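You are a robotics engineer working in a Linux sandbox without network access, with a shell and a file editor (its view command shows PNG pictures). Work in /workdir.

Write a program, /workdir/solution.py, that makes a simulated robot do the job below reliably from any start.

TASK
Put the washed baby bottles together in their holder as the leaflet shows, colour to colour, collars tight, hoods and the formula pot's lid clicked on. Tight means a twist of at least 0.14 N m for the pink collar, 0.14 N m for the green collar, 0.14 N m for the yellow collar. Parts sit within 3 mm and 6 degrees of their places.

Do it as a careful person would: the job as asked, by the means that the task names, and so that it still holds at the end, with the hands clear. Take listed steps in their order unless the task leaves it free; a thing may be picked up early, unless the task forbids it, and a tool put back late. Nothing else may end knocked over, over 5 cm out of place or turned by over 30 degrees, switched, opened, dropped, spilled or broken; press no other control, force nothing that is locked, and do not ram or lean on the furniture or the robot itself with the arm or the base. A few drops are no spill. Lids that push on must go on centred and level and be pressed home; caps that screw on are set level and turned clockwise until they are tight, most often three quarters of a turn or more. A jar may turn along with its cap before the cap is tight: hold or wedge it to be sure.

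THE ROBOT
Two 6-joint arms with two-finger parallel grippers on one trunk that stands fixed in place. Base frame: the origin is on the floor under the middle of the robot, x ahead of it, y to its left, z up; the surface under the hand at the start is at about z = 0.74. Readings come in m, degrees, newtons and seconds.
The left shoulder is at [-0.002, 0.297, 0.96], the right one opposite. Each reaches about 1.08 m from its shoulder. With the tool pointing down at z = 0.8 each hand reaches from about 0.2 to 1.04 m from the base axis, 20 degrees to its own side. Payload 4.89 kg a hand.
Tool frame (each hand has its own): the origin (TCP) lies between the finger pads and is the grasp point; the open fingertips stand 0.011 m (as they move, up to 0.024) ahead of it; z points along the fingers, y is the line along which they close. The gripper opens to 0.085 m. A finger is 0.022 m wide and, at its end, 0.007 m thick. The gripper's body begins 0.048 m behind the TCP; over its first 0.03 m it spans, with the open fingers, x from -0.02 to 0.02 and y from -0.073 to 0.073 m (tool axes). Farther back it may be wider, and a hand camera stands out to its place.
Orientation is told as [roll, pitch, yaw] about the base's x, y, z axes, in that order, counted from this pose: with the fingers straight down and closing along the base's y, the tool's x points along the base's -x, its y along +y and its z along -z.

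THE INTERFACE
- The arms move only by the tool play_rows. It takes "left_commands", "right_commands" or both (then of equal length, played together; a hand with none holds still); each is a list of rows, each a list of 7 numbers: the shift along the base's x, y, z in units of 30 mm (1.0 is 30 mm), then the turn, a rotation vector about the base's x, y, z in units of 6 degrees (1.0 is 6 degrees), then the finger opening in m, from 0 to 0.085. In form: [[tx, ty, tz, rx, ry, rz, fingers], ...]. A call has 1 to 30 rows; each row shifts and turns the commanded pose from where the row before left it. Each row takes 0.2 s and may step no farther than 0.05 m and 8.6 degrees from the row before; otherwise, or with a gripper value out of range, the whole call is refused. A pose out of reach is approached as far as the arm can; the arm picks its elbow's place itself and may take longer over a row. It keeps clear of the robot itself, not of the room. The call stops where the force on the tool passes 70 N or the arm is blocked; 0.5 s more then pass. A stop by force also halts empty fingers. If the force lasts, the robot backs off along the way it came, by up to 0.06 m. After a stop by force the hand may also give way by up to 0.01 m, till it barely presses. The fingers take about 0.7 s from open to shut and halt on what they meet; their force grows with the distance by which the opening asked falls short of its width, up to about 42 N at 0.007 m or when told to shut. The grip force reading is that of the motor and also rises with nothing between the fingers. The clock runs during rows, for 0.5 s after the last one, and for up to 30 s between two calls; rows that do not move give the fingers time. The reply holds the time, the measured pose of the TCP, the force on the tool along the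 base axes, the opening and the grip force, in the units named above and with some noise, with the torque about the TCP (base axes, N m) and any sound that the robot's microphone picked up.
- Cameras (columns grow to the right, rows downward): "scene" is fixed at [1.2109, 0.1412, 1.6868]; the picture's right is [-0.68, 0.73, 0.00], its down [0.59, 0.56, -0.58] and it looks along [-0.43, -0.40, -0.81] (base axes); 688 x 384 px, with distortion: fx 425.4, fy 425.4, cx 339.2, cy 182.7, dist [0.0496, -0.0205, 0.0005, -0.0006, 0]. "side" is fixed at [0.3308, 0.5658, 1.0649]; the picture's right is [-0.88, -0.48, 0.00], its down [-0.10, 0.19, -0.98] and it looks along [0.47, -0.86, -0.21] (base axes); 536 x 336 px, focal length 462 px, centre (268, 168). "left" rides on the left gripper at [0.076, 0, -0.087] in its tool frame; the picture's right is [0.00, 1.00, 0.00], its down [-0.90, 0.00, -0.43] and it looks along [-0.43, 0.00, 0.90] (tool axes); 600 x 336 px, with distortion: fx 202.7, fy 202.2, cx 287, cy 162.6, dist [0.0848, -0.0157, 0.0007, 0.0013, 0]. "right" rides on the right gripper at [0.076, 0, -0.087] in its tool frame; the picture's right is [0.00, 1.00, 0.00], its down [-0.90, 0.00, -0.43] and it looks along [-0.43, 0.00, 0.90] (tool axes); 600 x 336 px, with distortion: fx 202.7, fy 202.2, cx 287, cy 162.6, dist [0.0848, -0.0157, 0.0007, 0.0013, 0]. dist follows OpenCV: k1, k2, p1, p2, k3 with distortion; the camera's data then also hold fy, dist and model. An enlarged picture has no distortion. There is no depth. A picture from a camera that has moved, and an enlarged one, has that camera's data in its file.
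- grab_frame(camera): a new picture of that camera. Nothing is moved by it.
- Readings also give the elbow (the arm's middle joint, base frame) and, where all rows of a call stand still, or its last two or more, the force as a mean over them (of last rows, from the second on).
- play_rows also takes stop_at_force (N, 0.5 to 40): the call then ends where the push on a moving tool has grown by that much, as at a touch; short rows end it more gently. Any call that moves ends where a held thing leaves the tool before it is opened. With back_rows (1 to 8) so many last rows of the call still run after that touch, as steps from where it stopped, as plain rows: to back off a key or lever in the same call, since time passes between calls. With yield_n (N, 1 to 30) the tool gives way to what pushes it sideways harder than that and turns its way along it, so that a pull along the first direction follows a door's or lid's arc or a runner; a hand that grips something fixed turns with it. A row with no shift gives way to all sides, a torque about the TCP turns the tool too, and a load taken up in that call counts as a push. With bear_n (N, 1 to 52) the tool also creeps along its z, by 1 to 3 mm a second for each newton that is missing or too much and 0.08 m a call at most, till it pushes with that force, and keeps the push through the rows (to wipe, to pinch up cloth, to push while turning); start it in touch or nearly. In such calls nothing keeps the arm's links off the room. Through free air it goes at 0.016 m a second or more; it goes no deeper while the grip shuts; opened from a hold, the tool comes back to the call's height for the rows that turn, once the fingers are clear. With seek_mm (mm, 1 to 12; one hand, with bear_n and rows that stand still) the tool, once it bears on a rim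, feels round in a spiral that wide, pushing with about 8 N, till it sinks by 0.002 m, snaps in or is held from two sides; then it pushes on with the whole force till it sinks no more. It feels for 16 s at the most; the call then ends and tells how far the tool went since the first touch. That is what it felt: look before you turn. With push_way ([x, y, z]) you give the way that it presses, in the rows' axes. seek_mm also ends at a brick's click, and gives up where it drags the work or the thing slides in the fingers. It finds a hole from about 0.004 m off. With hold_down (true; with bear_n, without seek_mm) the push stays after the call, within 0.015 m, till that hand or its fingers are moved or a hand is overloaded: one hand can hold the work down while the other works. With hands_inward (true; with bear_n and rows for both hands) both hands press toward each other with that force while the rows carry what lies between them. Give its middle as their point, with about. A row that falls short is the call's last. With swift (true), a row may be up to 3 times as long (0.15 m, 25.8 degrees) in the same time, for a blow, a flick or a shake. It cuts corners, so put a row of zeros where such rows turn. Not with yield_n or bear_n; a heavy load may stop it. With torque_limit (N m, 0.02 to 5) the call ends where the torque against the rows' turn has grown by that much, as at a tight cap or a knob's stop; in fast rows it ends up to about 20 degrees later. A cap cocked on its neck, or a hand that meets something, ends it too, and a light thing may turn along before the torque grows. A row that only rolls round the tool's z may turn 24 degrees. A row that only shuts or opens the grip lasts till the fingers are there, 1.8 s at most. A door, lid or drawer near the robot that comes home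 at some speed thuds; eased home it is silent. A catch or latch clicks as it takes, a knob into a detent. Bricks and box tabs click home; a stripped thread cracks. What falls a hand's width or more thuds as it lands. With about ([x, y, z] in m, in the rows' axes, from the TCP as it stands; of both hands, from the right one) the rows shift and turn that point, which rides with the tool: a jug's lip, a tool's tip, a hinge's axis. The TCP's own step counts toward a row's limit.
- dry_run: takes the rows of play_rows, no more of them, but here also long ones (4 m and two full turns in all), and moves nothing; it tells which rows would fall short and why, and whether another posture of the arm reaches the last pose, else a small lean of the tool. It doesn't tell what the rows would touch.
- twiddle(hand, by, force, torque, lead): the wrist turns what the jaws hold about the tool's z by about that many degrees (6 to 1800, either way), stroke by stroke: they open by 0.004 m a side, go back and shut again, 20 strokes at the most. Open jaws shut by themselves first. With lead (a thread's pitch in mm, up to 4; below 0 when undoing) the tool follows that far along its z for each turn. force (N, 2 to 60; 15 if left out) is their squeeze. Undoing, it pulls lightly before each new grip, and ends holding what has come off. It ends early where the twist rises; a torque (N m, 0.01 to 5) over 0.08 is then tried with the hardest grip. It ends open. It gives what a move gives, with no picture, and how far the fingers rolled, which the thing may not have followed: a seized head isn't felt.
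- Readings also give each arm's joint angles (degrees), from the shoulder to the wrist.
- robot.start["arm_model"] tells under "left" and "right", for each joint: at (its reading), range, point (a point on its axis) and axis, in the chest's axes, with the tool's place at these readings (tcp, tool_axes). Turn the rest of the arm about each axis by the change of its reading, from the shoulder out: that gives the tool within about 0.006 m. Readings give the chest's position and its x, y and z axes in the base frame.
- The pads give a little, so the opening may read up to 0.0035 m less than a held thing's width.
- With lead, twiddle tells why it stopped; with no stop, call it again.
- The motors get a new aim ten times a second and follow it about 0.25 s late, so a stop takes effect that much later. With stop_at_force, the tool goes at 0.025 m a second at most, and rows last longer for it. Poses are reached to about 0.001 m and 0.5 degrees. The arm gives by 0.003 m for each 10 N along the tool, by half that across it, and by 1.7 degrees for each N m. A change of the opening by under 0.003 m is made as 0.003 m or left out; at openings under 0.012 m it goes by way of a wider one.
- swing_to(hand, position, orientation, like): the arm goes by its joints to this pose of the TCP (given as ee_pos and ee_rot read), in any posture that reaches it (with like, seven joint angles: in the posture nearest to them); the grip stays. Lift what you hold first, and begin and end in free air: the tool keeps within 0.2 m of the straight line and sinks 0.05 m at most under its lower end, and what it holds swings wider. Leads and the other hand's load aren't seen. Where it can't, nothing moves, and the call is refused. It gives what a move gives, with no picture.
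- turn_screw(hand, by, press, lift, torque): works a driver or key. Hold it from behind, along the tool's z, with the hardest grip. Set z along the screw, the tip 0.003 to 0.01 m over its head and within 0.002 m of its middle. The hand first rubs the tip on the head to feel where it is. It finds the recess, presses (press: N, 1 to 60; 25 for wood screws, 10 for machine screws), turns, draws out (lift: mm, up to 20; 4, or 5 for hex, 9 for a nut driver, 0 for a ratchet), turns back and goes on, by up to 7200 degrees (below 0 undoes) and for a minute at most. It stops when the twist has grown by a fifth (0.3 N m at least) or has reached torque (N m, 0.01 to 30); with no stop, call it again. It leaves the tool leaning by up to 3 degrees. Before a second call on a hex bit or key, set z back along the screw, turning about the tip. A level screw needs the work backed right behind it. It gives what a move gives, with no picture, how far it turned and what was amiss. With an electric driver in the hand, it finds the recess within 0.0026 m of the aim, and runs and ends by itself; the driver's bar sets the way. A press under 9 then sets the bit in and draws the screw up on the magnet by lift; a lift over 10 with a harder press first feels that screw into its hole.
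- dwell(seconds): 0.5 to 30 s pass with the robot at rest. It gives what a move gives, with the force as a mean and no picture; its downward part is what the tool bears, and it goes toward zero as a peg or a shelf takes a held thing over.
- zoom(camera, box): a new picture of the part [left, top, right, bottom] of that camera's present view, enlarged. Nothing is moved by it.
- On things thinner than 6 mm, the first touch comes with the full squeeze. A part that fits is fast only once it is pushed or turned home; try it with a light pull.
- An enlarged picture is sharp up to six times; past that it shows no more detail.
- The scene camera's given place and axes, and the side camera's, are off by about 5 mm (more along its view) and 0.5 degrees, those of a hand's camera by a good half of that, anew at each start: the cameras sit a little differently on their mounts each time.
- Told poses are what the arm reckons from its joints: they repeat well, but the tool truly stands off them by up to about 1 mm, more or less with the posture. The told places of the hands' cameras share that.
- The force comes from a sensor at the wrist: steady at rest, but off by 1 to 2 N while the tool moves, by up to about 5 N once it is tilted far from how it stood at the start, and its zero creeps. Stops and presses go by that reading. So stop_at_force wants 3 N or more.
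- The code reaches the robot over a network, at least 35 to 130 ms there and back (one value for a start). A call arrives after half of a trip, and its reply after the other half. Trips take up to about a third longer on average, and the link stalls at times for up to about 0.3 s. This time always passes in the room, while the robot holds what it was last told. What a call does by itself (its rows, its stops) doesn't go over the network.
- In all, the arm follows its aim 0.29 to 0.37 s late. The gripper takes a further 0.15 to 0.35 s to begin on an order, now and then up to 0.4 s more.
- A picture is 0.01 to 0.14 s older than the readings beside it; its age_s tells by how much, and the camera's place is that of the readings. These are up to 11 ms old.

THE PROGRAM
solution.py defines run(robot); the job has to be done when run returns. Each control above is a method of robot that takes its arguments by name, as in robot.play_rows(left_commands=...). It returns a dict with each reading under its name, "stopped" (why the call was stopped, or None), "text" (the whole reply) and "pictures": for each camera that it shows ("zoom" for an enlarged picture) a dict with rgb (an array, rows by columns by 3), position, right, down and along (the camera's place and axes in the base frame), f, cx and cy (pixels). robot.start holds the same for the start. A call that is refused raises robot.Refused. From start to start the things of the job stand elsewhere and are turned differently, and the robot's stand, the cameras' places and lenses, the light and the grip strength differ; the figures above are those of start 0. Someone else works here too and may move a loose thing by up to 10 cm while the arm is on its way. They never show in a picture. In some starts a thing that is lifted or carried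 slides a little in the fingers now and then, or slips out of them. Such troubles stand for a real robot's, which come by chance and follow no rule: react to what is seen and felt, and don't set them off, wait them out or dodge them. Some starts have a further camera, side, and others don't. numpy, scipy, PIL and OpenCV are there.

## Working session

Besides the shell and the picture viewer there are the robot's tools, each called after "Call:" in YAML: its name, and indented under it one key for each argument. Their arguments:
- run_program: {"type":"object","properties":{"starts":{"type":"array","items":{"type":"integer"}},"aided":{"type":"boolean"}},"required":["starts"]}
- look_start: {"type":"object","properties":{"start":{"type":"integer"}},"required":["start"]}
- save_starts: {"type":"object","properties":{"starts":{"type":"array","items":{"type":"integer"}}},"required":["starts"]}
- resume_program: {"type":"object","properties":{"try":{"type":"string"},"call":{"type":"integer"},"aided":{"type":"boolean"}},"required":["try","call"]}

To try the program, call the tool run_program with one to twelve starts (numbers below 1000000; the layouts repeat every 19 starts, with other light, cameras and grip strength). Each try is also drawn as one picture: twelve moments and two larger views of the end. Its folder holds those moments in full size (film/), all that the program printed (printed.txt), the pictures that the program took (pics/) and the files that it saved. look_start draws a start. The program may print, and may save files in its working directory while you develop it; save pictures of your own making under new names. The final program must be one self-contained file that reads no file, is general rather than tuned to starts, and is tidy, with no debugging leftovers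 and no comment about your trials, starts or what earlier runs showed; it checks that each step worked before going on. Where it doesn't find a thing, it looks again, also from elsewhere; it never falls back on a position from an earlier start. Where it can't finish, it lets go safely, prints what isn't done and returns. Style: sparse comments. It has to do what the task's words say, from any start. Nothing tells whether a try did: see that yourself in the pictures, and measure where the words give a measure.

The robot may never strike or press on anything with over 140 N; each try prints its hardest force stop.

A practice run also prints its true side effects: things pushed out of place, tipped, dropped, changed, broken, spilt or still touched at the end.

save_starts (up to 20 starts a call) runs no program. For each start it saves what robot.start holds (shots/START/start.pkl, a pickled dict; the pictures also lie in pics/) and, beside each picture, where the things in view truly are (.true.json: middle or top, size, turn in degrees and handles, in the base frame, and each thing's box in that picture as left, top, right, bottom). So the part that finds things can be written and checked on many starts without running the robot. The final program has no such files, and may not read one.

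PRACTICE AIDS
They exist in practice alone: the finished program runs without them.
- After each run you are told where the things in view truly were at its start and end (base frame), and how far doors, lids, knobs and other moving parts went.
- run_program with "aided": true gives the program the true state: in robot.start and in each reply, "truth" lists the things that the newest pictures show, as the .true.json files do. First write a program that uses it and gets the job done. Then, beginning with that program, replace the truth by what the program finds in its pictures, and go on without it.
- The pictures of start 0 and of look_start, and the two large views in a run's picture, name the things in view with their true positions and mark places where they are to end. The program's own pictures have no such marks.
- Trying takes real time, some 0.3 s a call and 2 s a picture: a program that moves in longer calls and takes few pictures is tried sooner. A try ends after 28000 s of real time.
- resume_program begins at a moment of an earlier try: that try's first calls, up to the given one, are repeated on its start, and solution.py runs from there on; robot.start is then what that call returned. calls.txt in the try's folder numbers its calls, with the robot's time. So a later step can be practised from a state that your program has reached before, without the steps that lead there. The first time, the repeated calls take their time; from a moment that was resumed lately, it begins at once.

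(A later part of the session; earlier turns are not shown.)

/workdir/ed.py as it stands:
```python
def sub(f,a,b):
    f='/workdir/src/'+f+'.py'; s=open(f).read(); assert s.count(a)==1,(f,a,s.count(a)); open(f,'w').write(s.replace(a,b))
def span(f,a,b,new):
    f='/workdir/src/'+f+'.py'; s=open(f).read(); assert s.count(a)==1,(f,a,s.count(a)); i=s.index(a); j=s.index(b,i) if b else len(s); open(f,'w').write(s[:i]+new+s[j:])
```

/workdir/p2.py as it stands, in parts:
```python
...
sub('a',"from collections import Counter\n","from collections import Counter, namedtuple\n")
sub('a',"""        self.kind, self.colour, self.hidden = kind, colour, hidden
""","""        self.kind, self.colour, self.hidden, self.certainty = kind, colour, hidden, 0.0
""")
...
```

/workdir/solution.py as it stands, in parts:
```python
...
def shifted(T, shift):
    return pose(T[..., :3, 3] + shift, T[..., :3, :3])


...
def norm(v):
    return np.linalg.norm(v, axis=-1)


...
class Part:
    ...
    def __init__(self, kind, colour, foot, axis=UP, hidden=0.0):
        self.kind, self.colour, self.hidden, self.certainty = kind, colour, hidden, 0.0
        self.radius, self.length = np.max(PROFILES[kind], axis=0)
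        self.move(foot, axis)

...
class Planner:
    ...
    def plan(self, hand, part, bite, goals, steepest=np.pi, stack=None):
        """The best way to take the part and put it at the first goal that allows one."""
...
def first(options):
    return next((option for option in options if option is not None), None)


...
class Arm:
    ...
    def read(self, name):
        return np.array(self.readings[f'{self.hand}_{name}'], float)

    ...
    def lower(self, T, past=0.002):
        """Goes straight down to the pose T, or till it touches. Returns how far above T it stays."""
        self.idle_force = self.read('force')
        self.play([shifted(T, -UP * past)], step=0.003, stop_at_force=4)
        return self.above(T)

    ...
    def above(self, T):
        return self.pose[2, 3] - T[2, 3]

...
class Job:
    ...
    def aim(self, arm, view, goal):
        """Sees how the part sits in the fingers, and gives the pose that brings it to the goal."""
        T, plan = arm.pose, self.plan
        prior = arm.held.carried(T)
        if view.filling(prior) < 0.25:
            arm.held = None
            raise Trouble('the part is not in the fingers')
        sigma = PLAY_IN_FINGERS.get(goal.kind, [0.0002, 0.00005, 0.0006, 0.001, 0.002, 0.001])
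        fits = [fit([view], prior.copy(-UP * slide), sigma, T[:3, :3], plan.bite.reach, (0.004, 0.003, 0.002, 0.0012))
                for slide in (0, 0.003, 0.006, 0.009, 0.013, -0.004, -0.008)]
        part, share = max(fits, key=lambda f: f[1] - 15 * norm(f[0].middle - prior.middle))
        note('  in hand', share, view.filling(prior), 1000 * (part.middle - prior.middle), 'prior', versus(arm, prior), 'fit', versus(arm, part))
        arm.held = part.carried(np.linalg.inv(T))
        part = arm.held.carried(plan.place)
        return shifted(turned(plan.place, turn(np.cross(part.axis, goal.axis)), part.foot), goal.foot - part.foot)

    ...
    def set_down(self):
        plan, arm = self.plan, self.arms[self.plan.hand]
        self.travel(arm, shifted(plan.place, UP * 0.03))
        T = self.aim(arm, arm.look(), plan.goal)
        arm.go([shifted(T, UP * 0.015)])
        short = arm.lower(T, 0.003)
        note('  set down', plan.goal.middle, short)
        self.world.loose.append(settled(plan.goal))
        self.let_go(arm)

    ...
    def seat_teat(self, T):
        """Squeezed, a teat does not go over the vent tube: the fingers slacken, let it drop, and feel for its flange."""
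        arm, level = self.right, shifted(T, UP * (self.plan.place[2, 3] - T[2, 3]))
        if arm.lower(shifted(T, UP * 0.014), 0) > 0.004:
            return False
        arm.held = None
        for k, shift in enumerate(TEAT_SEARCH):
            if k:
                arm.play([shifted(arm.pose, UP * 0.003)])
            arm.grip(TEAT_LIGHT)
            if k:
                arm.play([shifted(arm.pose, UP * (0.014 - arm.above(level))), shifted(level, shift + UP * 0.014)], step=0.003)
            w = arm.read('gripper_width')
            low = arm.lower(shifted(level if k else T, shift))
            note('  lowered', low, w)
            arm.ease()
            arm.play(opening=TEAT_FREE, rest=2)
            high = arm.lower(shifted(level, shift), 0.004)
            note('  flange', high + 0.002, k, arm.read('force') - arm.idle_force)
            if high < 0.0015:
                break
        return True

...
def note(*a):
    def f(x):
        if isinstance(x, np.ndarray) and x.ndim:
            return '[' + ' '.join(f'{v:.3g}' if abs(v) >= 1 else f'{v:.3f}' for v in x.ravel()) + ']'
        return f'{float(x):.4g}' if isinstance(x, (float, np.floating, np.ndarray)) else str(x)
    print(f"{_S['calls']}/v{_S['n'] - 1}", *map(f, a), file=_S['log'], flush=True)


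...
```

Call:
resume_program:
  try: "runs/033_start7"
  call: 327
  aided: true

```text
start 7: the program ran to its end; ended at 1772 s after 631 calls; force stops 0; side effects: none; picture: runs/034_start7/film.png
truly, at the start (base frame, m): pink baby bottle middle [0.636, -0.482, 0.795], turned -94.0 degrees; vent tube middle [1.078, 0.076, 0.751], turned 179.0 degrees; teat middle [0.628, -0.04, 0.759], turned 126.0 degrees; green baby bottle middle [0.882, 0.162, 0.795], turned -20.0 degrees; vent tube middle [0.925, 0.065, 0.751], turned 152.0 degrees; teat middle [0.697, -0.023, 0.759], turned 38.0 degrees; yellow baby bottle middle [0.795, -0.082, 0.795], turned -43.0 degrees; vent tube middle [0.824, 0.079, 0.751], turned -24.0 degrees; teat middle [0.936, -0.357, 0.759], turned 88.0 degrees; formula pot middle [0.672, -0.297, 0.771], turned 24.0 degrees; pink collar middle [0.631, 0.122, 0.75], turned -122.0 degrees; pink hood middle [1.008, -0.208, 0.763], turned 70.0 degrees; green collar middle [0.853, -0.389, 0.75], turned 102.0 degrees; green hood middle [1.002, -0.061, 0.763], turned -120.0 degrees; yellow collar middle [0.763, -0.491, 0.75], turned 71.0 degrees; yellow hood middle [0.714, 0.181, 0.763], turned 142.0 degrees
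truly, at the end (base frame, m): pink baby bottle middle [0.903, -0.039, 0.801], turned -94.0 degrees; vent tube middle [0.904, -0.198, 0.822], turned 47.0 degrees; teat middle [0.904, -0.039, 0.878], turned 77.0 degrees; green baby bottle middle [0.903, -0.119, 0.801], turned -140.0 degrees; vent tube middle [0.903, -0.119, 0.822], turned 62.0 degrees; teat middle [0.904, -0.198, 0.878], turned 81.0 degrees; yellow baby bottle middle [0.903, -0.199, 0.801], turned -167.0 degrees; vent tube middle [0.903, -0.039, 0.822], turned 4.0 degrees; teat middle [0.903, -0.119, 0.878], turned 25.0 degrees; formula pot middle [0.904, -0.28, 0.777], turned 25.0 degrees; pink collar middle [0.903, -0.039, 0.855], turned 26.0 degrees; pink hood middle [0.903, -0.039, 0.88], turned 78.0 degrees; green collar middle [0.903, -0.119, 0.855], turned -104.0 degrees; green hood middle [0.903, -0.119, 0.88], turned -117.0 degrees; yellow collar middle [0.903, -0.199, 0.855], turned -161.0 degrees; yellow hood middle [0.903, -0.199, 0.88], turned 115.0 degrees
At the yellow well: the part is not where it was.
At the yellow well: the part is not where it was.
At the yellow well: the part slipped out of the fingers.
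The bottles and the pot are put together.
```

```bash
cd /workdir; grep -v "stroke\|twists\|track" runs/034_start7/log.txt | cut -c1-170 | head -40
```

```text
329/v0 TROUBLE yellow ('teat',) the part is not where it was
335/v2   confirm teat 0.7596 [-0.011 0.175] err [1.6, 0.3, -0.0] tilt 0/0
335/v2   confirm teat 0.913 [0.961 0.262] err [1.2, 0.2, -0.0] tilt 0/0
335/v2   confirm tube 0.5521 [-0.493 0.878] err [0.7, 1.2, 0.5] tilt 0/0
335/v2   hole [0.500 -0.937] err [1.2, 0.3, 0.5] tilt 0/0
354/v11 take right teat amber [0.775 -0.159 0.751] 0.9018 err [1.0, 0.3, 0.8] tilt 110/110 open 0.053 slant 110 False 
359/v11   width 0.0219 6.6
363/v12   in hand 0.5789 0.8571 [-0.213 -0.441 -2.32] prior err [-0.1, 0.0, 1.6] tilt 110/110 fit err [-0.3, -0.4, -0.7] tilt 110/110
365/v12   set down [0.640 -0.060 0.750] -0.001281
370/v13 take right teat amber [0.643 -0.059 0.750] 0.8599 err [1.6, 0.5, -0.0] tilt 110/110 open 0.053 slant -85 False 
375/v13   width 0.0224 6.1
378/v14   in hand 0.7551 0.8603 [2.72 -0.698 1.19] prior err [-0.9, 0.8, -1.7] tilt 30/33 fit err [1.8, 0.1, -0.5] tilt 30/33
380/v14   set down [0.640 -0.060 0.765] -0.0008344
384/v15 TROUBLE yellow ('teat',) the part is not where it was
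390/v17   confirm teat 0.7814 [0.019 -0.202] err [1.7, 0.2, -0.0] tilt 0/0
390/v17   confirm teat 0.9171 [-0.023 -0.096] err [1.3, 0.1, -0.0] tilt 0/0
390/v17   confirm tube 0.6354 [-0.433 1.15] err [0.9, 1.5, 0.5] tilt 0/0
390/v17   hole [0.253 -1.14] err [1.2, 0.3, 0.5] tilt 0/0
393/v18 take right teat amber [0.661 -0.138 0.759] 0.9055 err [0.6, 0.1, 0.0] tilt 0/0 open 0.053 slant 0 True 
398/v18   width 0.0224 6.4
401/v19   confirm tube 0.5625 [-0.332 -0.224] err [0.8, 0.2, 0.5] tilt 0/0
401/v19   hole [0.300 0.296] err [1.1, 0.5, 0.5] tilt 0/0
401/v19   in hand 0.5 0.8386 [-0.129 0.652 0.318] prior err [1.3, 0.2, 0.2] tilt 0/2 fit err [1.2, 0.9, 0.5] tilt 3/2
408/v19   lowered 0.009259 0.0224
410/v19   flange -0.0005088 0 [0.000 -0.500 0.800]
413/v20   confirm teat 0.5591 [0.286 -0.249] err [1.4, 0.2, 0.0] tilt 0/0
416/v21 take right collar pink [0.632 0.123 0.750] 0.8468 err [0.8, 0.6, 0.0] tilt 0/0 open 0.068 slant 10 True 
421/v21   width 0.0475 26
424/v22   in hand 0.7692 0.9032 [-0.234 -0.552 -0.844] prior err [0.3, 1.1, 1.1] tilt 0/0 fit err [0.1, 0.6, 0.2] tilt 0/0
430/v22   lowered 0.008426 [-0.500 0.200 1.2]
673/v22   tap -0.0008129 collar
675/v23   confirm collar 0.5659 [1.87 1.3] err [1.5, 0.5, 0.0] tilt 0/0
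678/v24 take right collar green [0.854 -0.388 0.750] 0.8905 err [0.9, 0.9, 0.0] tilt 0/0 open 0.068 slant -5 True 
683/v24   width 0.0481 25.3
686/v25   in hand 0.6914 0.7119 [1.25 -0.993 -0.303] prior err [-1.6, 1.0, -0.7] tilt 0/0 fit err [-0.3, 0.0, -1.0] tilt 0/0
692/v25   lowered 0.008586 [0.100 -0.300 -0.700]
743/v25   tap -0.0008482 collar
745/v26   confirm collar 0.5069 [-0.637 -0.443] err [0.6, 0.5, -0.0] tilt 0/0
748/v27 take right collar yellow [0.763 -0.490 0.750] 0.8818 err [0.5, 0.5, 0.0] tilt 0/0 open 0.068 slant -25 False 
753/v27   width 0.0475 25.9
```

View /workdir/runs/034_start7/film.png

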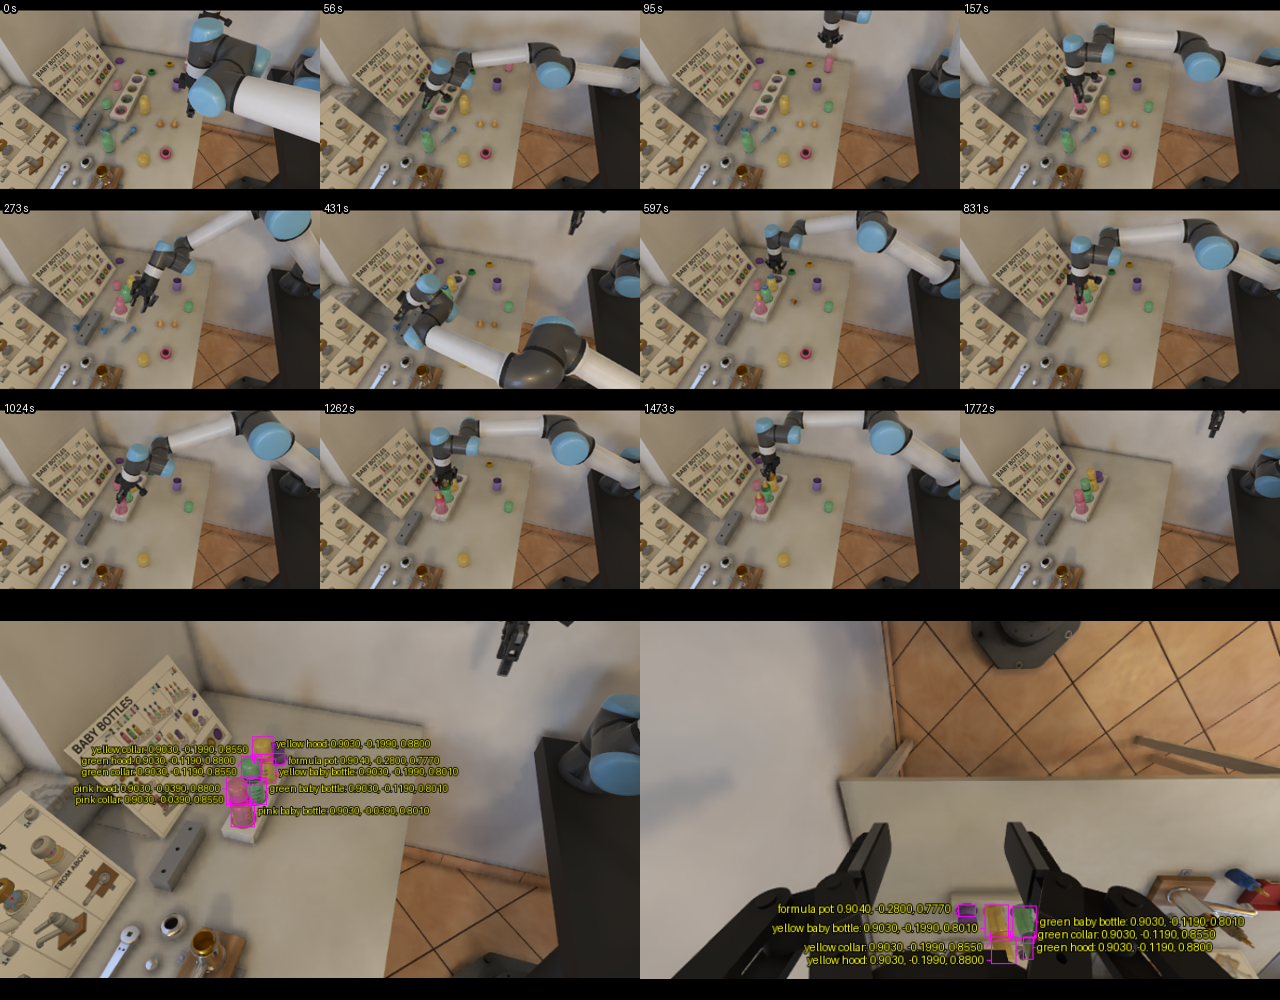

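```bash
cd /workdir; awk -F/ '$1>=430 && $1<=745' runs/034_start7/log.txt | cut -c1-170; for f in runs/033*/log.txt; do echo $f $(grep -c stroke $f) $(grep -c twists $f); done
```

```text
430/v22   lowered 0.008426 [-0.500 0.200 1.2]
437/v22   stroke 55 0.0003 [0.110 0.050 0.020] 0.0475 None
444/v22   stroke 55 0.0005 [0.030 -0.020 0.020] 0.0481 None
452/v22   stroke 55 0.0005 [0.010 -0.070 0.010] 0.0475 None
461/v22   stroke 55 0.0005 [0.070 -0.040 0.020] 0.0473 None
470/v22   stroke 55 0.0002 [0.080 -0.060 0.000] 0.0467 None
479/v22   stroke 55 0.0004 [0.070 -0.020 0.030] 0.0473 None
488/v22   stroke 55 0.0002 [0.110 -0.130 0.010] 0.0481 None
497/v22   stroke 55 0.0004 [0.270 -0.100 0.020] 0.0481 None
506/v22   stroke 55 0.0002 [-0.030 0.020 0.000] 0.0475 None
515/v22   stroke 55 0.0005 [0.070 0.000 0.000] 0.0467 None
524/v22   stroke 50 0.0002 [-0.030 0.010 0.020] 0.0467 None
541/v22   twists [0.040 0.070 0.090 0.130 0.010 0.120 0.130 0.140 0.160]
559/v22   twists [0.140 0.140 0.140 0.100 0.110 0.140 0.100 0.090 0.110]
577/v22   twists [0.150 0.100 0.080 0.060 0.080 0.100 0.130 0.160 0.180]
595/v22   twists [0.150 0.180 0.150 0.110 0.070 0.130 0.130 0.080 0.080]
613/v22   twists [0.120 0.090 0.040 0.120 0.160 0.120 0.140 0.140 0.110]
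631/v22   twists [0.120 0.220 0.190 0.090 0.120 0.140 0.110 0.090 0.120]
649/v22   twists [0.140 0.090 0.080 0.120 0.100 0.080 0.090 0.090 0.090]
663/v22   twists [0.190 0.260 0.090 0.070 0.230]
673/v22   tap -0.0008129 collar
675/v23   track 0.9766 [-2.75 -2.75]
675/v23   confirm collar 0.5659 [1.87 1.3] err [1.5, 0.5, 0.0] tilt 0/0
678/v24 take right collar green [0.854 -0.388 0.750] 0.8905 err [0.9, 0.9, 0.0] tilt 0/0 open 0.068 slant -5 True 
683/v24   width 0.0481 25.3
686/v25   track 0.9966 [-0.249 -0.099]
686/v25   in hand 0.6914 0.7119 [1.25 -0.993 -0.303] prior err [-1.6, 1.0, -0.7] tilt 0/0 fit err [-0.3, 0.0, -1.0] tilt 0/0
692/v25   lowered 0.008586 [0.100 -0.300 -0.700]
702/v25   stroke 330 0.0028 [0.060 0.040 0.010] 0.0475 None
713/v25   stroke 270 0.0021 [0.070 0.230 0.010] 0.0475 None
733/v25   twists [0.130 0.160 0.180 0.190 0.150 0.110 0.090 0.180 0.230 0.240 0.240]
743/v25   tap -0.0008482 collar
745/v26   track 0.9722 [0.046 -0.040]
745/v26   confirm collar 0.5069 [-0.637 -0.443] err [0.6, 0.5, -0.0] tilt 0/0
runs/033_start0/log.txt 6 3
runs/033_start10/log.txt 6 3
runs/033_start20/log.txt 6 3
runs/033_start23/log.txt 12 3
runs/033_start24/log.txt 9 5
runs/033_start25/log.txt 8 3
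runs/033_start28/log.txt 11 3
runs/033_start3/log.txt 8 3
runs/033_start32/log.txt 9 3
runs/033_start33/log.txt 6 3
runs/033_start35/log.txt 6 4
runs/033_start7/log.txt 15 8
```

```bash
cd /workdir; cat > e9.py <<'E'
from ed import *
sub('a',"self.kind, self.colour, self.hidden, self.certainty = kind, colour, hidden, 0.0","self.kind, self.colour, self.hidden = kind, colour, hidden\n        self.certainty = 0.0")
sub('d',"""        short = arm.lower(T, 0.003)
        note('  set down', plan.goal.middle, short)
""","""        arm.lower(T, 0.003)
        note('  set down', plan.goal.middle, arm.above(T))
""")
sub('d',"""            w = arm.read('gripper_width')
            low = arm.lower(shifted(level if k else T, shift))
            note('  lowered', low, w)
""","""            arm.lower(shifted(level if k else T, shift))
            note('  lowered', arm.above(level if k else T))
""")
E
python e9.py; cat > fin.py <<'E'
"""builds the tidy solution.py"""
import glob,re,ast
s=''.join(open(f).read() for f in sorted(glob.glob('/workdir/src/[a-d].py')))
s=''.join(l for l in s.splitlines(True) if not re.search(r'\bnote\(|checkpoint\(|certainty',l))
compile(s,'s','exec'); open('/workdir/solution.py','w').write(s)
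import builtins
tree=ast.parse(s)
names=[n for n in ast.walk(tree) if isinstance(n,ast.Name)]
loads={n.id for n in names if isinstance(n.ctx,ast.Load)}|{n.attr for n in ast.walk(tree) if isinstance(n,ast.Attribute) and isinstance(n.ctx,ast.Load)}
defs={n.id for n in names if not isinstance(n.ctx,ast.Load)}|{n.name for n in ast.walk(tree) if isinstance(n,(ast.FunctionDef,ast.ClassDef))}|{a.asname or a.name for n in ast.walk(tree) if isinstance(n,(ast.Import,ast.ImportFrom)) for a in n.names}|{n.attr for n in ast.walk(tree) if isinstance(n,ast.Attribute) and isinstance(n.ctx,ast.Store)}
args={n.arg for n in ast.walk(tree) if isinstance(n,ast.arg)}|{n.name for n in ast.walk(tree) if isinstance(n,ast.ExceptHandler)}
print('unused',sorted(defs-loads)); print('undefined',sorted({n.id for n in names}-defs-args-set(dir(builtins))))
for f in ast.walk(tree):
    if isinstance(f,ast.FunctionDef):
        N=[n for n in ast.walk(f) if isinstance(n,ast.Name)]
        u=({n.id for n in N if isinstance(n.ctx,ast.Store)}|{a.arg for a in f.args.args})-{n.id for n in N if isinstance(n.ctx,ast.Load)}-{'_','self'}
        if u: print(f.name,u)
print(len(s.splitlines()),'lines; long:',[i+1 for i,l in enumerate(s.splitlines()) if len(l)>132])
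E
python fin.py; grep -h "slipped\|not in the fingers" runs/0{29,30,31,32,33,34}*/log.txt | awk '{print $4}' | sort | uniq -c; ls -d runs/0{29,30,31,32,33,34}* | wc -l
```

```text
unused ['_', '__init__', 'run']
undefined []
aim {'share'}
1642 lines; long: []
      2 ('bottle',)
      3 ('collar',)
      3 ('hood',)
      3 ('pot',)
      3 ('teat',)
      7 ('tube',)
      4 pink
      5 recovery
      4 yellow
40
```

```bash
cd /workdir; cat > e9.py <<'E'
from ed import *
sub('d',"part, share = max(fits, key=lambda f: f[1] - 15 * norm(f[0].middle - prior.middle))","part = max(fits, key=lambda f: f[1] - 15 * norm(f[0].middle - prior.middle))[0]")
sub('d',"note('  in hand', share,","note('  in hand', first(f[1] for f in fits if f[0] is part),")
E
python e9.py; python fin.py; cp -r src src_035; cp solution.py final_035.py; grep -n "open(\|pickle\|truth" solution.py
```

```text
unused ['_', '__init__', 'run']
undefined []
1642 lines; long: []
```

Call:
run_program:
  starts: [100,101,102,103,104,105,106,107,108,109,110,111]
  aided: false

```text
start 100: the program ran to its end; ended at 1181 s after 652 calls; force stops 0; side effects: none; picture: runs/035_start100/film.png
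truly, at the start (base frame, m): pink baby bottle middle [0.756, -0.204, 0.795], turned 180.0 degrees; vent tube middle [0.514, 0.239, 0.751], turned -20.0 degrees; teat middle [0.535, -0.3, 0.759], turned -163.0 degrees; green baby bottle middle [0.561, 0.08, 0.795], turned -20.0 degrees; vent tube middle [0.586, 0.202, 0.751], turned -36.0 degrees; teat middle [0.384, -0.018, 0.759], turned 154.0 degrees; yellow baby bottle middle [0.756, -0.091, 0.795], turned -134.0 degrees; vent tube middle [0.531, -0.011, 0.751], turned 15.0 degrees; teat middle [0.542, -0.225, 0.759], turned -3.0 degrees; formula pot middle [0.725, -0.473, 0.771], turned -162.0 degrees; pink collar middle [0.429, 0.163, 0.75], turned 55.0 degrees; pink hood middle [0.622, -0.512, 0.763], turned -3.0 degrees; green collar middle [0.594, -0.409, 0.75], turned -123.0 degrees; green hood middle [0.441, -0.164, 0.763], turned 38.0 degrees; yellow collar middle [0.71, -0.366, 0.75], turned 103.0 degrees; yellow hood middle [0.672, 0.155, 0.763], turned 155.0 degrees
truly, at the end (base frame, m): pink baby bottle middle [0.657, -0.037, 0.801], turned 81.0 degrees; vent tube middle [0.656, -0.117, 0.822], turned -144.0 degrees; teat middle [0.655, -0.197, 0.878], turned 80.0 degrees; green baby bottle middle [0.656, -0.117, 0.801], turned -148.0 degrees; vent tube middle [0.656, -0.037, 0.822], turned -112.0 degrees; teat middle [0.656, -0.037, 0.878], turned 37.0 degrees; yellow baby bottle middle [0.655, -0.197, 0.801], turned 100.0 degrees; vent tube middle [0.655, -0.197, 0.822], turned -23.0 degrees; teat middle [0.656, -0.117, 0.878], turned -103.0 degrees; formula pot middle [0.656, -0.279, 0.777], turned -146.0 degrees; pink collar middle [0.657, -0.037, 0.855], turned -152.0 degrees; pink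 hood middle [0.657, -0.037, 0.88], turned 50.0 degrees; green collar middle [0.656, -0.117, 0.855], turned 173.0 degrees; green hood middle [0.656, -0.117, 0.88], turned 35.0 degrees; yellow collar middle [0.655, -0.197, 0.855], turned -11.0 degrees; yellow hood middle [0.655, -0.197, 0.88], turned 128.0 degrees
At the yellow well: the part slipped out of the fingers.
The bottles and the pot are put together.

start 101: the program ran to its end; ended at 1163 s after 615 calls; force stops 0; side effects: none; picture: runs/035_start101/film.png
truly, at the start (base frame, m): pink baby bottle middle [0.747, -0.289, 0.795], turned 14.0 degrees; vent tube middle [0.517, -0.104, 0.751], turned 127.0 degrees; teat middle [0.373, 0.106, 0.759], turned -17.0 degrees; green baby bottle middle [0.654, 0.049, 0.795], turned -112.0 degrees; vent tube middle [0.546, 0.019, 0.751], turned 141.0 degrees; teat middle [0.49, -0.33, 0.759], turned 65.0 degrees; yellow baby bottle middle [0.787, -0.092, 0.795], turned 116.0 degrees; vent tube middle [0.47, 0.052, 0.751], turned -4.0 degrees; teat middle [0.479, -0.404, 0.759], turned -41.0 degrees; formula pot middle [0.661, -0.57, 0.771], turned -155.0 degrees; pink collar middle [0.599, 0.132, 0.75], turned -22.0 degrees; pink hood middle [0.591, -0.439, 0.763], turned -174.0 degrees; green collar middle [0.75, -0.557, 0.75], turned 108.0 degrees; green hood middle [0.557, -0.194, 0.763], turned 131.0 degrees; yellow collar middle [0.758, -0.215, 0.75], turned -10.0 degrees; yellow hood middle [0.416, -0.07, 0.763], turned -52.0 degrees
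truly, at the end (base frame, m): pink baby bottle middle [0.654, -0.085, 0.801], turned -76.0 degrees; vent tube middle [0.653, -0.246, 0.822], turned 115.0 degrees; teat middle [0.653, -0.246, 0.878], turned -175.0 degrees; green baby bottle middle [0.653, -0.165, 0.801], turned 64.0 degrees; vent tube middle [0.654, -0.085, 0.822], turned -6.0 degrees; teat middle [0.653, -0.165, 0.878], turned -50.0 degrees; yellow baby bottle middle [0.652, -0.246, 0.801], turned -7.0 degrees; vent tube middle [0.653, -0.165, 0.822], turned -115.0 degrees; teat middle [0.654, -0.085, 0.878], turned -111.0 degrees; formula pot middle [0.653, -0.326, 0.777], turned -129.0 degrees; pink collar middle [0.654, -0.085, 0.855], turned 66.0 degrees; pink hood middle [0.654, -0.085, 0.88], turned -139.0 degrees; green collar middle [0.653, -0.165, 0.855], turned 32.0 degrees; green hood middle [0.653, -0.165, 0.88], turned 114.0 degrees; yellow collar middle [0.652, -0.246, 0.855], turned 36.0 degrees; yellow hood middle [0.652, -0.246, 0.88], turned -76.0 degrees
The bottles and the pot are put together.

start 102: the program ran to its end; ended at 1514 s after 853 calls; force stops 0; side effects: none; picture: runs/035_start102/film.png
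truly, at the start (base frame, m): pink baby bottle middle [0.636, -0.482, 0.795], turned -94.0 degrees; vent tube middle [1.078, 0.076, 0.751], turned 179.0 degrees; teat middle [0.628, -0.04, 0.759], turned 126.0 degrees; green baby bottle middle [0.882, 0.162, 0.795], turned -20.0 degrees; vent tube middle [0.925, 0.065, 0.751], turned 152.0 degrees; teat middle [0.697, -0.023, 0.759], turned 38.0 degrees; yellow baby bottle middle [0.795, -0.082, 0.795], turned -43.0 degrees; vent tube middle [0.824, 0.079, 0.751], turned -24.0 degrees; teat middle [0.936, -0.357, 0.759], turned 88.0 degrees; formula pot middle [0.672, -0.297, 0.771], turned 24.0 degrees; pink collar middle [0.631, 0.122, 0.75], turned -122.0 degrees; pink hood middle [1.008, -0.208, 0.763], turned 70.0 degrees; green collar middle [0.853, -0.389, 0.75], turned 102.0 degrees; green hood middle [1.002, -0.061, 0.763], turned -120.0 degrees; yellow collar middle [0.763, -0.491, 0.75], turned 71.0 degrees; yellow hood middle [0.714, 0.181, 0.763], turned 142.0 degrees
truly, at the end (base frame, m): pink baby bottle middle [0.904, -0.033, 0.801], turned -100.0 degrees; vent tube middle [0.904, -0.193, 0.822], turned 47.0 degrees; teat middle [0.903, -0.033, 0.878], turned -75.0 degrees; green baby bottle middle [0.903, -0.113, 0.801], turned -32.0 degrees; vent tube middle [0.903, -0.113, 0.822], turned 121.0 degrees; teat middle [0.903, -0.113, 0.878], turned -25.0 degrees; yellow baby bottle middle [0.903, -0.194, 0.801], turned 176.0 degrees; vent tube middle [0.903, -0.033, 0.822], turned -150.0 degrees; teat middle [0.904, -0.193, 0.878], turned -39.0 degrees; formula pot middle [0.903, -0.275, 0.777], turned 32.0 degrees; pink collar middle [0.904, -0.033, 0.855], turned -119.0 degrees; pink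 hood middle [0.904, -0.033, 0.88], turned 80.0 degrees; green collar middle [0.903, -0.113, 0.855], turned -106.0 degrees; green hood middle [0.903, -0.113, 0.88], turned -118.0 degrees; yellow collar middle [0.903, -0.194, 0.855], turned 177.0 degrees; yellow hood middle [0.903, -0.194, 0.88], turned 119.0 degrees
The bottles and the pot are put together.

start 103: the program ran to its end; ended at 1386 s after 719 calls; force stops 0; side effects: none; picture: runs/035_start103/film.png
truly, at the start (base frame, m): pink baby bottle middle [0.617, -0.274, 0.795], turned 156.0 degrees; vent tube middle [0.536, 0.15, 0.751], turned -91.0 degrees; teat middle [0.799, 0.082, 0.759], turned 149.0 degrees; green baby bottle middle [0.644, 0.071, 0.795], turned 153.0 degrees; vent tube middle [0.975, 0.121, 0.751], turned 44.0 degrees; teat middle [0.72, 0.122, 0.759], turned 166.0 degrees; yellow baby bottle middle [0.495, -0.007, 0.795], turned -72.0 degrees; vent tube middle [0.718, 0.212, 0.751], turned 130.0 degrees; teat middle [0.473, -0.412, 0.759], turned -63.0 degrees; formula pot middle [0.531, -0.329, 0.771], turned -138.0 degrees; pink collar middle [0.657, -0.061, 0.75], turned -108.0 degrees; pink hood middle [0.695, -0.427, 0.763], turned 127.0 degrees; green collar middle [0.939, -0.492, 0.75], turned 147.0 degrees; green hood middle [0.642, -0.174, 0.763], turned -153.0 degrees; yellow collar middle [0.85, -0.17, 0.75], turned 53.0 degrees; yellow hood middle [0.48, 0.082, 0.763], turned 79.0 degrees
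truly, at the end (base frame, m): pink baby bottle middle [0.756, -0.037, 0.801], turned 58.0 degrees; vent tube middle [0.756, -0.197, 0.822], turned 119.0 degrees; teat middle [0.756, -0.117, 0.878], turned 6.0 degrees; green baby bottle middle [0.756, -0.117, 0.801], turned -82.0 degrees; vent tube middle [0.756, -0.117, 0.822], turned 69.0 degrees; teat middle [0.756, -0.037, 0.878], turned 44.0 degrees; yellow baby bottle middle [0.756, -0.197, 0.801], turned 152.0 degrees; teat middle [0.756, -0.197, 0.878], turned -153.0 degrees; formula pot middle [0.755, -0.277, 0.777], turned -120.0 degrees; pink collar middle [0.756, -0.037, 0.855], turned 54.0 degrees; pink hood middle [0.756, -0.037, 0.88], turned 155.0 degrees; green collar middle [0.756, -0.117, 0.855], turned -106.0 degrees; green hood middle [0.756, -0.117, 0.88], turned -153.0 degrees; yellow collar middle [0.756, -0.197, 0.855], turned 97.0 degrees; yellow hood middle [0.756, -0.197, 0.88], turned 46.0 degrees; formula pot lid middle [0.755, -0.277, 0.806], turned 111.0 degrees
At the green well: the part slipped out of the fingers.
The bottles and the pot are put together.

start 104: the program ran to its end; ended at 1463 s after 828 calls; force stops 0; side effects: none; picture: runs/035_start104/film.png
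truly, at the start (base frame, m): pink baby bottle middle [0.812, -0.505, 0.795], turned 60.0 degrees; vent tube middle [0.475, 0.001, 0.751], turned -156.0 degrees; teat middle [0.501, -0.158, 0.759], turned 99.0 degrees; green baby bottle middle [0.623, 0.175, 0.795], turned -14.0 degrees; vent tube middle [0.537, 0.087, 0.751], turned -1.0 degrees; teat middle [0.578, -0.071, 0.759], turned -166.0 degrees; yellow baby bottle middle [0.763, -0.135, 0.795], turned -122.0 degrees; vent tube middle [0.778, -0.046, 0.751], turned -81.0 degrees; teat middle [0.574, -0.416, 0.759], turned -113.0 degrees; formula pot middle [0.673, -0.374, 0.771], turned 105.0 degrees; pink collar middle [0.42, -0.121, 0.75], turned 107.0 degrees; pink hood middle [0.434, -0.467, 0.763], turned -47.0 degrees; green collar middle [0.504, -0.312, 0.75], turned 109.0 degrees; green hood middle [0.46, -0.222, 0.763], turned -104.0 degrees; yellow collar middle [0.562, -0.234, 0.75], turned 32.0 degrees; yellow hood middle [0.374, 0.154, 0.763], turned -57.0 degrees
truly, at the end (base frame, m): pink baby bottle middle [0.657, -0.034, 0.801], turned -11.0 degrees; vent tube middle [0.657, -0.034, 0.822], turned 40.0 degrees; teat middle [0.657, -0.034, 0.878], turned -19.0 degrees; green baby bottle middle [0.657, -0.114, 0.801], turned 176.0 degrees; vent tube middle [0.657, -0.114, 0.822], turned -132.0 degrees; teat middle [0.658, -0.114, 0.878], turned 46.0 degrees; yellow baby bottle middle [0.656, -0.194, 0.801], turned 81.0 degrees; vent tube middle [0.656, -0.194, 0.822], turned 56.0 degrees; teat middle [0.656, -0.194, 0.878], turned 122.0 degrees; formula pot middle [0.656, -0.275, 0.777], turned 108.0 degrees; pink collar middle [0.657, -0.034, 0.855], turned -16.0 degrees; pink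 hood middle [0.657, -0.034, 0.88], turned 1.0 degrees; green collar middle [0.657, -0.114, 0.855], turned -48.0 degrees; green hood middle [0.518, -0.162, 0.763], turned -109.0 degrees; yellow collar middle [0.656, -0.194, 0.855], turned 40.0 degrees; yellow hood middle [0.656, -0.194, 0.88], turned -95.0 degrees
At the green well: the part slipped out of the fingers.
At the green well: the part does not go into its place.
At the green well: the part does not go into its place.
At the green well: the part does not go into its place.
At the green well: the part does not go into its place.
At the green well: the part does not go into its place.
At the green well: the part does not go into its place.
At the green well: the part does not go into its place.
At the green well: the part does not go into its place.
Not done: hood in the green well.

start 105: the program ran to its end; ended at 1220 s after 607 calls; force stops 0; side effects: none; picture: runs/035_start105/film.png
truly, at the start (base frame, m): pink baby bottle middle [0.527, -0.159, 0.795], turned 54.0 degrees; vent tube middle [0.692, -0.042, 0.751], turned 174.0 degrees; teat middle [0.634, 0.0, 0.759], turned -68.0 degrees; green baby bottle middle [0.777, -0.127, 0.795], turned -73.0 degrees; vent tube middle [0.538, 0.126, 0.76], turned 5.0 degrees; teat middle [0.783, -0.262, 0.759], turned -178.0 degrees; yellow baby bottle middle [0.558, -0.037, 0.795], turned -121.0 degrees; vent tube middle [0.75, 0.105, 0.751], turned -129.0 degrees; teat middle [0.478, -0.539, 0.759], turned 159.0 degrees; formula pot middle [0.636, -0.475, 0.771], turned -107.0 degrees; pink collar middle [0.54, -0.256, 0.75], turned -135.0 degrees; pink hood middle [0.6, -0.591, 0.763], turned 12.0 degrees; green collar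 middle [0.51, -0.377, 0.75], turned 12.0 degrees; green hood middle [0.788, -0.382, 0.763], turned 96.0 degrees; yellow collar middle [0.674, -0.558, 0.75], turned 153.0 degrees; yellow hood middle [0.411, -0.069, 0.763], turned 3.0 degrees
truly, at the end (base frame, m): pink baby bottle middle [0.656, -0.136, 0.801], turned -71.0 degrees; vent tube middle [0.655, -0.296, 0.822], turned 120.0 degrees; teat middle [0.656, -0.215, 0.878], turned 164.0 degrees; green baby bottle middle [0.656, -0.216, 0.801], turned 168.0 degrees; vent tube middle [0.656, -0.136, 0.822], turned -96.0 degrees; teat middle [0.655, -0.297, 0.878], turned 77.0 degrees; yellow baby bottle middle [0.655, -0.296, 0.801], turned 107.0 degrees; vent tube middle [0.656, -0.216, 0.822], turned 3.0 degrees; teat middle [0.656, -0.136, 0.878], turned 89.0 degrees; formula pot middle [0.655, -0.377, 0.777], turned -97.0 degrees; pink collar middle [0.656, -0.136, 0.855], turned 109.0 degrees; pink hood middle [0.656, -0.136, 0.88], turned 59.0 degrees; green collar middle [0.656, -0.216, 0.855], turned -106.0 degrees; green hood middle [0.656, -0.216, 0.88], turned 120.0 degrees; yellow collar middle [0.655, -0.296, 0.855], turned -84.0 degrees; yellow hood middle [0.655, -0.296, 0.88], turned -30.0 degrees
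At the yellow well: the part stands too high.
The bottles and the pot are put together.

start 106: the program ran to its end; ended at 1434 s after 737 calls; force stops 0; side effects: none; picture: runs/035_start106/film.png
truly, at the start (base frame, m): pink baby bottle middle [0.75, -0.47, 0.795], turned 134.0 degrees; vent tube middle [0.643, 0.227, 0.751], turned -2.0 degrees; teat middle [0.793, 0.082, 0.759], turned -13.0 degrees; green baby bottle middle [0.619, 0.116, 0.795], turned 12.0 degrees; vent tube middle [0.711, 0.029, 0.751], turned 10.0 degrees; teat middle [0.907, -0.105, 0.759], turned 158.0 degrees; yellow baby bottle middle [0.624, -0.062, 0.795], turned -170.0 degrees; vent tube middle [0.883, 0.156, 0.751], turned 169.0 degrees; teat middle [0.673, -0.556, 0.759], turned 35.0 degrees; formula pot middle [0.894, -0.304, 0.771], turned 9.0 degrees; pink collar middle [0.704, -0.115, 0.75], turned 166.0 degrees; pink hood middle [0.539, -0.185, 0.763], turned 150.0 degrees; green collar middle [0.652, -0.455, 0.75], turned -1.0 degrees; green hood middle [0.598, -0.336, 0.763], turned -179.0 degrees; yellow collar middle [0.886, -0.398, 0.75], turned -171.0 degrees; yellow hood middle [0.626, 0.015, 0.763], turned -14.0 degrees
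truly, at the end (base frame, m): pink baby bottle middle [0.804, -0.036, 0.801], turned 50.0 degrees; vent tube middle [0.804, -0.035, 0.822], turned -102.0 degrees; teat middle [0.803, -0.116, 0.878], turned -160.0 degrees; green baby bottle middle [0.803, -0.116, 0.801], turned -143.0 degrees; vent tube middle [0.801, -0.198, 0.822], turned 47.0 degrees; teat middle [0.804, -0.036, 0.878], turned 45.0 degrees; yellow baby bottle middle [0.801, -0.197, 0.801], turned -3.0 degrees; vent tube middle [0.803, -0.116, 0.822], turned 60.0 degrees; teat middle [0.801, -0.198, 0.878], turned -135.0 degrees; formula pot middle [0.801, -0.277, 0.777], turned -4.0 degrees; pink collar middle [0.804, -0.036, 0.855], turned -12.0 degrees; pink hood middle [0.804, -0.036, 0.88], turned 160.0 degrees; green collar middle [0.803, -0.116, 0.855], turned 79.0 degrees; green hood middle [0.803, -0.116, 0.88], turned 157.0 degrees; yellow collar middle [0.801, -0.197, 0.855], turned 89.0 degrees; yellow hood middle [0.801, -0.197, 0.88], turned -32.0 degrees
The bottles and the pot are put together.

start 107: the program ran to its end; ended at 1240 s after 651 calls; force stops 0; side effects: none; picture: runs/035_start107/film.png
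truly, at the start (base frame, m): pink baby bottle middle [0.601, -0.484, 0.795], turned -135.0 degrees; vent tube middle [0.774, -0.095, 0.751], turned -58.0 degrees; teat middle [0.547, -0.291, 0.759], turned -10.0 degrees; green baby bottle middle [0.56, -0.117, 0.795], turned -121.0 degrees; vent tube middle [0.77, 0.229, 0.751], turned -68.0 degrees; teat middle [0.536, -0.025, 0.759], turned 123.0 degrees; yellow baby bottle middle [0.657, 0.097, 0.795], turned 78.0 degrees; vent tube middle [0.492, -0.124, 0.751], turned -17.0 degrees; teat middle [0.844, -0.424, 0.759], turned -38.0 degrees; formula pot middle [0.735, -0.525, 0.771], turned 77.0 degrees; pink collar middle [0.353, 0.072, 0.75], turned 3.0 degrees; pink hood middle [0.707, -0.435, 0.763], turned 94.0 degrees; green collar middle [0.577, -0.367, 0.75], turned 76.0 degrees; green hood middle [0.577, 0.142, 0.763], turned 126.0 degrees; yellow collar middle [0.498, -0.372, 0.75], turned -159.0 degrees; yellow hood middle [0.434, -0.042, 0.763], turned -50.0 degrees
truly, at the end (base frame, m): pink baby bottle middle [0.656, -0.033, 0.801], turned 153.0 degrees; vent tube middle [0.655, -0.114, 0.822], turned 138.0 degrees; teat middle [0.656, -0.034, 0.878], turned -107.0 degrees; green baby bottle middle [0.655, -0.114, 0.801], turned 130.0 degrees; vent tube middle [0.653, -0.194, 0.822], turned 129.0 degrees; teat middle [0.656, -0.114, 0.878], turned 4.0 degrees; yellow baby bottle middle [0.653, -0.193, 0.801], turned -60.0 degrees; vent tube middle [0.655, -0.034, 0.822], turned -105.0 degrees; teat middle [0.653, -0.194, 0.878], turned -134.0 degrees; formula pot middle [0.653, -0.273, 0.777], turned 101.0 degrees; pink collar middle [0.656, -0.033, 0.855], turned 59.0 degrees; pink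 hood middle [0.656, -0.033, 0.88], turned 131.0 degrees; green collar middle [0.655, -0.114, 0.855], turned -78.0 degrees; green hood middle [0.655, -0.114, 0.88], turned 101.0 degrees; yellow collar middle [0.653, -0.193, 0.855], turned -106.0 degrees; yellow hood middle [0.653, -0.193, 0.88], turned -70.0 degrees
The bottles and the pot are put together.

start 108: the program ran to its end; ended at 1374 s after 711 calls; force stops 0; side effects: none; picture: runs/035_start108/film.png
truly, at the start (base frame, m): pink baby bottle middle [0.665, -0.226, 0.795], turned 89.0 degrees; vent tube middle [0.854, -0.132, 0.751], turned 51.0 degrees; teat middle [0.628, 0.083, 0.759], turned 164.0 degrees; green baby bottle middle [0.447, 0.122, 0.795], turned 100.0 degrees; vent tube middle [0.652, -0.024, 0.751], turned 173.0 degrees; teat middle [0.542, -0.487, 0.759], turned 151.0 degrees; yellow baby bottle middle [0.869, -0.236, 0.795], turned 175.0 degrees; vent tube middle [0.751, 0.161, 0.751], turned 34.0 degrees; teat middle [0.54, -0.42, 0.759], turned 67.0 degrees; formula pot middle [0.984, -0.464, 0.771], turned -109.0 degrees; pink collar middle [0.575, 0.157, 0.75], turned -172.0 degrees; pink hood middle [0.557, -0.227, 0.763], turned 104.0 degrees; green collar middle [0.705, -0.396, 0.75], turned 142.0 degrees; green hood middle [0.669, -0.107, 0.763], turned -158.0 degrees; yellow collar middle [0.862, -0.366, 0.75], turned 128.0 degrees; yellow hood middle [0.656, 0.215, 0.763], turned 0.0 degrees
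truly, at the end (base frame, m): pink baby bottle middle [0.753, -0.033, 0.801], turned 11.0 degrees; vent tube middle [0.751, -0.193, 0.822], turned 129.0 degrees; teat middle [0.753, -0.033, 0.878], turned 57.0 degrees; green baby bottle middle [0.751, -0.113, 0.801], turned 12.0 degrees; vent tube middle [0.752, -0.113, 0.822], turned -7.0 degrees; teat middle [0.751, -0.193, 0.878], turned 58.0 degrees; yellow baby bottle middle [0.75, -0.193, 0.801], turned 61.0 degrees; vent tube middle [0.753, -0.033, 0.822], turned -60.0 degrees; teat middle [0.752, -0.113, 0.878], turned -78.0 degrees; formula pot middle [0.749, -0.274, 0.777], turned -98.0 degrees; pink collar middle [0.753, -0.033, 0.855], turned -111.0 degrees; pink hood middle [0.753, -0.033, 0.88], turned 113.0 degrees; green collar middle [0.751, -0.113, 0.855], turned 125.0 degrees; green hood middle [0.751, -0.113, 0.88], turned -135.0 degrees; yellow collar middle [0.75, -0.193, 0.855], turned 173.0 degrees; yellow hood middle [0.75, -0.193, 0.88], turned -35.0 degrees
The bottles and the pot are put together.

start 109: the program ran to its end; ended at 1195 s after 632 calls; force stops 0; side effects: none; picture: runs/035_start109/film.png
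truly, at the start (base frame, m): pink baby bottle middle [0.872, -0.54, 0.795], turned 37.0 degrees; vent tube middle [0.454, -0.138, 0.751], turned -148.0 degrees; teat middle [0.461, 0.101, 0.759], turned 121.0 degrees; green baby bottle middle [0.709, 0.06, 0.795], turned -70.0 degrees; vent tube middle [0.595, -0.1, 0.751], turned -97.0 degrees; teat middle [0.601, -0.263, 0.759], turned 147.0 degrees; yellow baby bottle middle [0.519, -0.232, 0.795], turned -149.0 degrees; vent tube middle [0.807, -0.14, 0.751], turned 80.0 degrees; teat middle [0.617, -0.642, 0.759], turned -48.0 degrees; formula pot middle [0.668, -0.532, 0.771], turned 113.0 degrees; pink collar middle [0.686, -0.035, 0.75], turned -147.0 degrees; pink hood middle [0.826, -0.255, 0.763], turned -47.0 degrees; green collar middle [0.426, -0.562, 0.75], turned 164.0 degrees; green hood middle [0.826, -0.354, 0.763], turned 61.0 degrees; yellow collar middle [0.511, -0.466, 0.75], turned 75.0 degrees; yellow hood middle [0.596, 0.046, 0.763], turned -15.0 degrees
truly, at the end (base frame, m): pink baby bottle middle [0.705, -0.133, 0.801], turned -65.0 degrees; vent tube middle [0.705, -0.133, 0.822], turned 25.0 degrees; teat middle [0.705, -0.133, 0.878], turned -36.0 degrees; green baby bottle middle [0.705, -0.214, 0.801], turned 153.0 degrees; vent tube middle [0.705, -0.213, 0.822], turned 89.0 degrees; teat middle [0.705, -0.213, 0.878], turned 35.0 degrees; yellow baby bottle middle [0.704, -0.293, 0.801], turned 177.0 degrees; vent tube middle [0.705, -0.293, 0.822], turned 91.0 degrees; teat middle [0.705, -0.293, 0.878], turned 175.0 degrees; formula pot middle [0.704, -0.374, 0.777], turned -19.0 degrees; pink collar middle [0.705, -0.133, 0.855], turned 97.0 degrees; pink hood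 middle [0.705, -0.133, 0.88], turned -32.0 degrees; green collar middle [0.705, -0.214, 0.855], turned 58.0 degrees; green hood middle [0.705, -0.214, 0.88], turned 70.0 degrees; yellow collar middle [0.704, -0.293, 0.855], turned 81.0 degrees; yellow hood middle [0.704, -0.293, 0.88], turned -41.0 degrees
The bottles and the pot are put together.

start 110: the program ran to its end; ended at 1156 s after 610 calls; force stops 0; side effects: none; picture: runs/035_start110/film.png
truly, at the start (base frame, m): pink baby bottle middle [0.484, -0.31, 0.795], turned 73.0 degrees; vent tube middle [0.777, 0.134, 0.751], turned 110.0 degrees; teat middle [0.415, -0.125, 0.759], turned -20.0 degrees; green baby bottle middle [0.679, 0.027, 0.795], turned -137.0 degrees; vent tube middle [0.465, 0.11, 0.751], turned -144.0 degrees; teat middle [0.748, -0.34, 0.759], turned 0.0 degrees; yellow baby bottle middle [0.763, -0.111, 0.795], turned -116.0 degrees; vent tube middle [0.552, -0.124, 0.751], turned -128.0 degrees; teat middle [0.719, -0.562, 0.759], turned 49.0 degrees; formula pot middle [0.607, -0.468, 0.771], turned 106.0 degrees; pink collar middle [0.485, 0.023, 0.75], turned -109.0 degrees; pink hood middle [0.78, -0.485, 0.763], turned 15.0 degrees; green collar middle [0.517, -0.436, 0.75], turned 77.0 degrees; green hood middle [0.764, -0.244, 0.763], turned -99.0 degrees; yellow collar middle [0.557, -0.235, 0.75], turned 101.0 degrees; yellow hood middle [0.59, 0.08, 0.763], turned 82.0 degrees
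truly, at the end (base frame, m): pink baby bottle middle [0.655, -0.084, 0.801], turned -9.0 degrees; vent tube middle [0.654, -0.244, 0.822], turned 74.0 degrees; teat middle [0.655, -0.084, 0.878], turned -122.0 degrees; green baby bottle middle [0.655, -0.164, 0.801], turned 127.0 degrees; vent tube middle [0.655, -0.084, 0.822], turned 59.0 degrees; teat middle [0.655, -0.163, 0.878], turned -166.0 degrees; yellow baby bottle middle [0.653, -0.244, 0.801], turned 127.0 degrees; vent tube middle [0.655, -0.163, 0.822], turned 17.0 degrees; teat middle [0.654, -0.243, 0.878], turned -34.0 degrees; formula pot middle [0.653, -0.324, 0.777], turned -25.0 degrees; pink collar middle [0.655, -0.084, 0.855], turned -71.0 degrees; pink hood middle [0.655, -0.084, 0.88], turned 52.0 degrees; green collar middle [0.655, -0.164, 0.855], turned -99.0 degrees; green hood middle [0.655, -0.164, 0.88], turned -88.0 degrees; yellow collar middle [0.653, -0.244, 0.855], turned -69.0 degrees; yellow hood middle [0.653, -0.244, 0.88], turned 52.0 degrees
The bottles and the pot are put together.

start 111: the program ran to its end; ended at 1661 s after 906 calls; force stops 0; side effects: none; picture: runs/035_start111/film.png
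truly, at the start (base frame, m): pink baby bottle middle [0.718, -0.663, 0.795], turned 173.0 degrees; vent tube middle [0.817, -0.01, 0.751], turned -11.0 degrees; teat middle [0.437, 0.069, 0.759], turned 16.0 degrees; green baby bottle middle [0.581, 0.018, 0.795], turned 13.0 degrees; vent tube middle [0.536, -0.133, 0.751], turned -168.0 degrees; teat middle [0.736, -0.453, 0.759], turned 91.0 degrees; yellow baby bottle middle [0.616, -0.057, 0.795], turned 89.0 degrees; vent tube middle [0.763, -0.261, 0.751], turned 55.0 degrees; teat middle [0.467, -0.593, 0.759], turned 11.0 degrees; formula pot middle [0.765, -0.367, 0.771], turned 118.0 degrees; pink collar middle [0.547, -0.365, 0.75], turned 147.0 degrees; pink hood middle [0.713, -0.521, 0.763], turned -179.0 degrees; green collar middle [0.576, -0.544, 0.75], turned -170.0 degrees; green hood middle [0.504, -0.484, 0.763], turned -88.0 degrees; yellow collar middle [0.585, -0.665, 0.75], turned 147.0 degrees; yellow hood middle [0.483, -0.252, 0.763], turned -159.0 degrees
truly, at the end (base frame, m): pink baby bottle middle [0.646, -0.183, 0.801], turned -33.0 degrees; vent tube middle [0.648, -0.343, 0.822], turned 145.0 degrees; teat middle [0.646, -0.182, 0.878], turned 24.0 degrees; green baby bottle middle [0.647, -0.263, 0.801], turned -116.0 degrees; vent tube middle [0.645, -0.183, 0.822], turned -151.0 degrees; teat middle [0.648, -0.343, 0.878], turned 7.0 degrees; yellow baby bottle middle [0.648, -0.344, 0.801], turned -35.0 degrees; vent tube middle [0.648, -0.263, 0.822], turned 120.0 degrees; teat middle [0.648, -0.263, 0.878], turned -45.0 degrees; formula pot middle [0.65, -0.423, 0.777], turned 116.0 degrees; pink collar middle [0.646, -0.183, 0.855], turned -124.0 degrees; pink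 hood middle [0.519, -0.1, 0.763], turned 103.0 degrees; green collar middle [0.647, -0.263, 0.855], turned -82.0 degrees; green hood middle [0.647, -0.263, 0.88], turned -57.0 degrees; yellow collar middle [0.648, -0.344, 0.855], turned 109.0 degrees; yellow hood middle [0.648, -0.344, 0.88], turned -171.0 degrees
At the pink well: the part slipped out of the fingers.
At the pink well: the part does not go into its place.
At the pink well: the part slipped out of the fingers.
At the pink well: the part does not go into its place.
At the pink well: the part is not where it was.
At the pink well: the part does not go into its place.
At the pink well: the part does not go into its place.
At the pink well: the part does not go into its place.
At the pink well: the part does not go into its place.
Not done: hood in the pink well.
```

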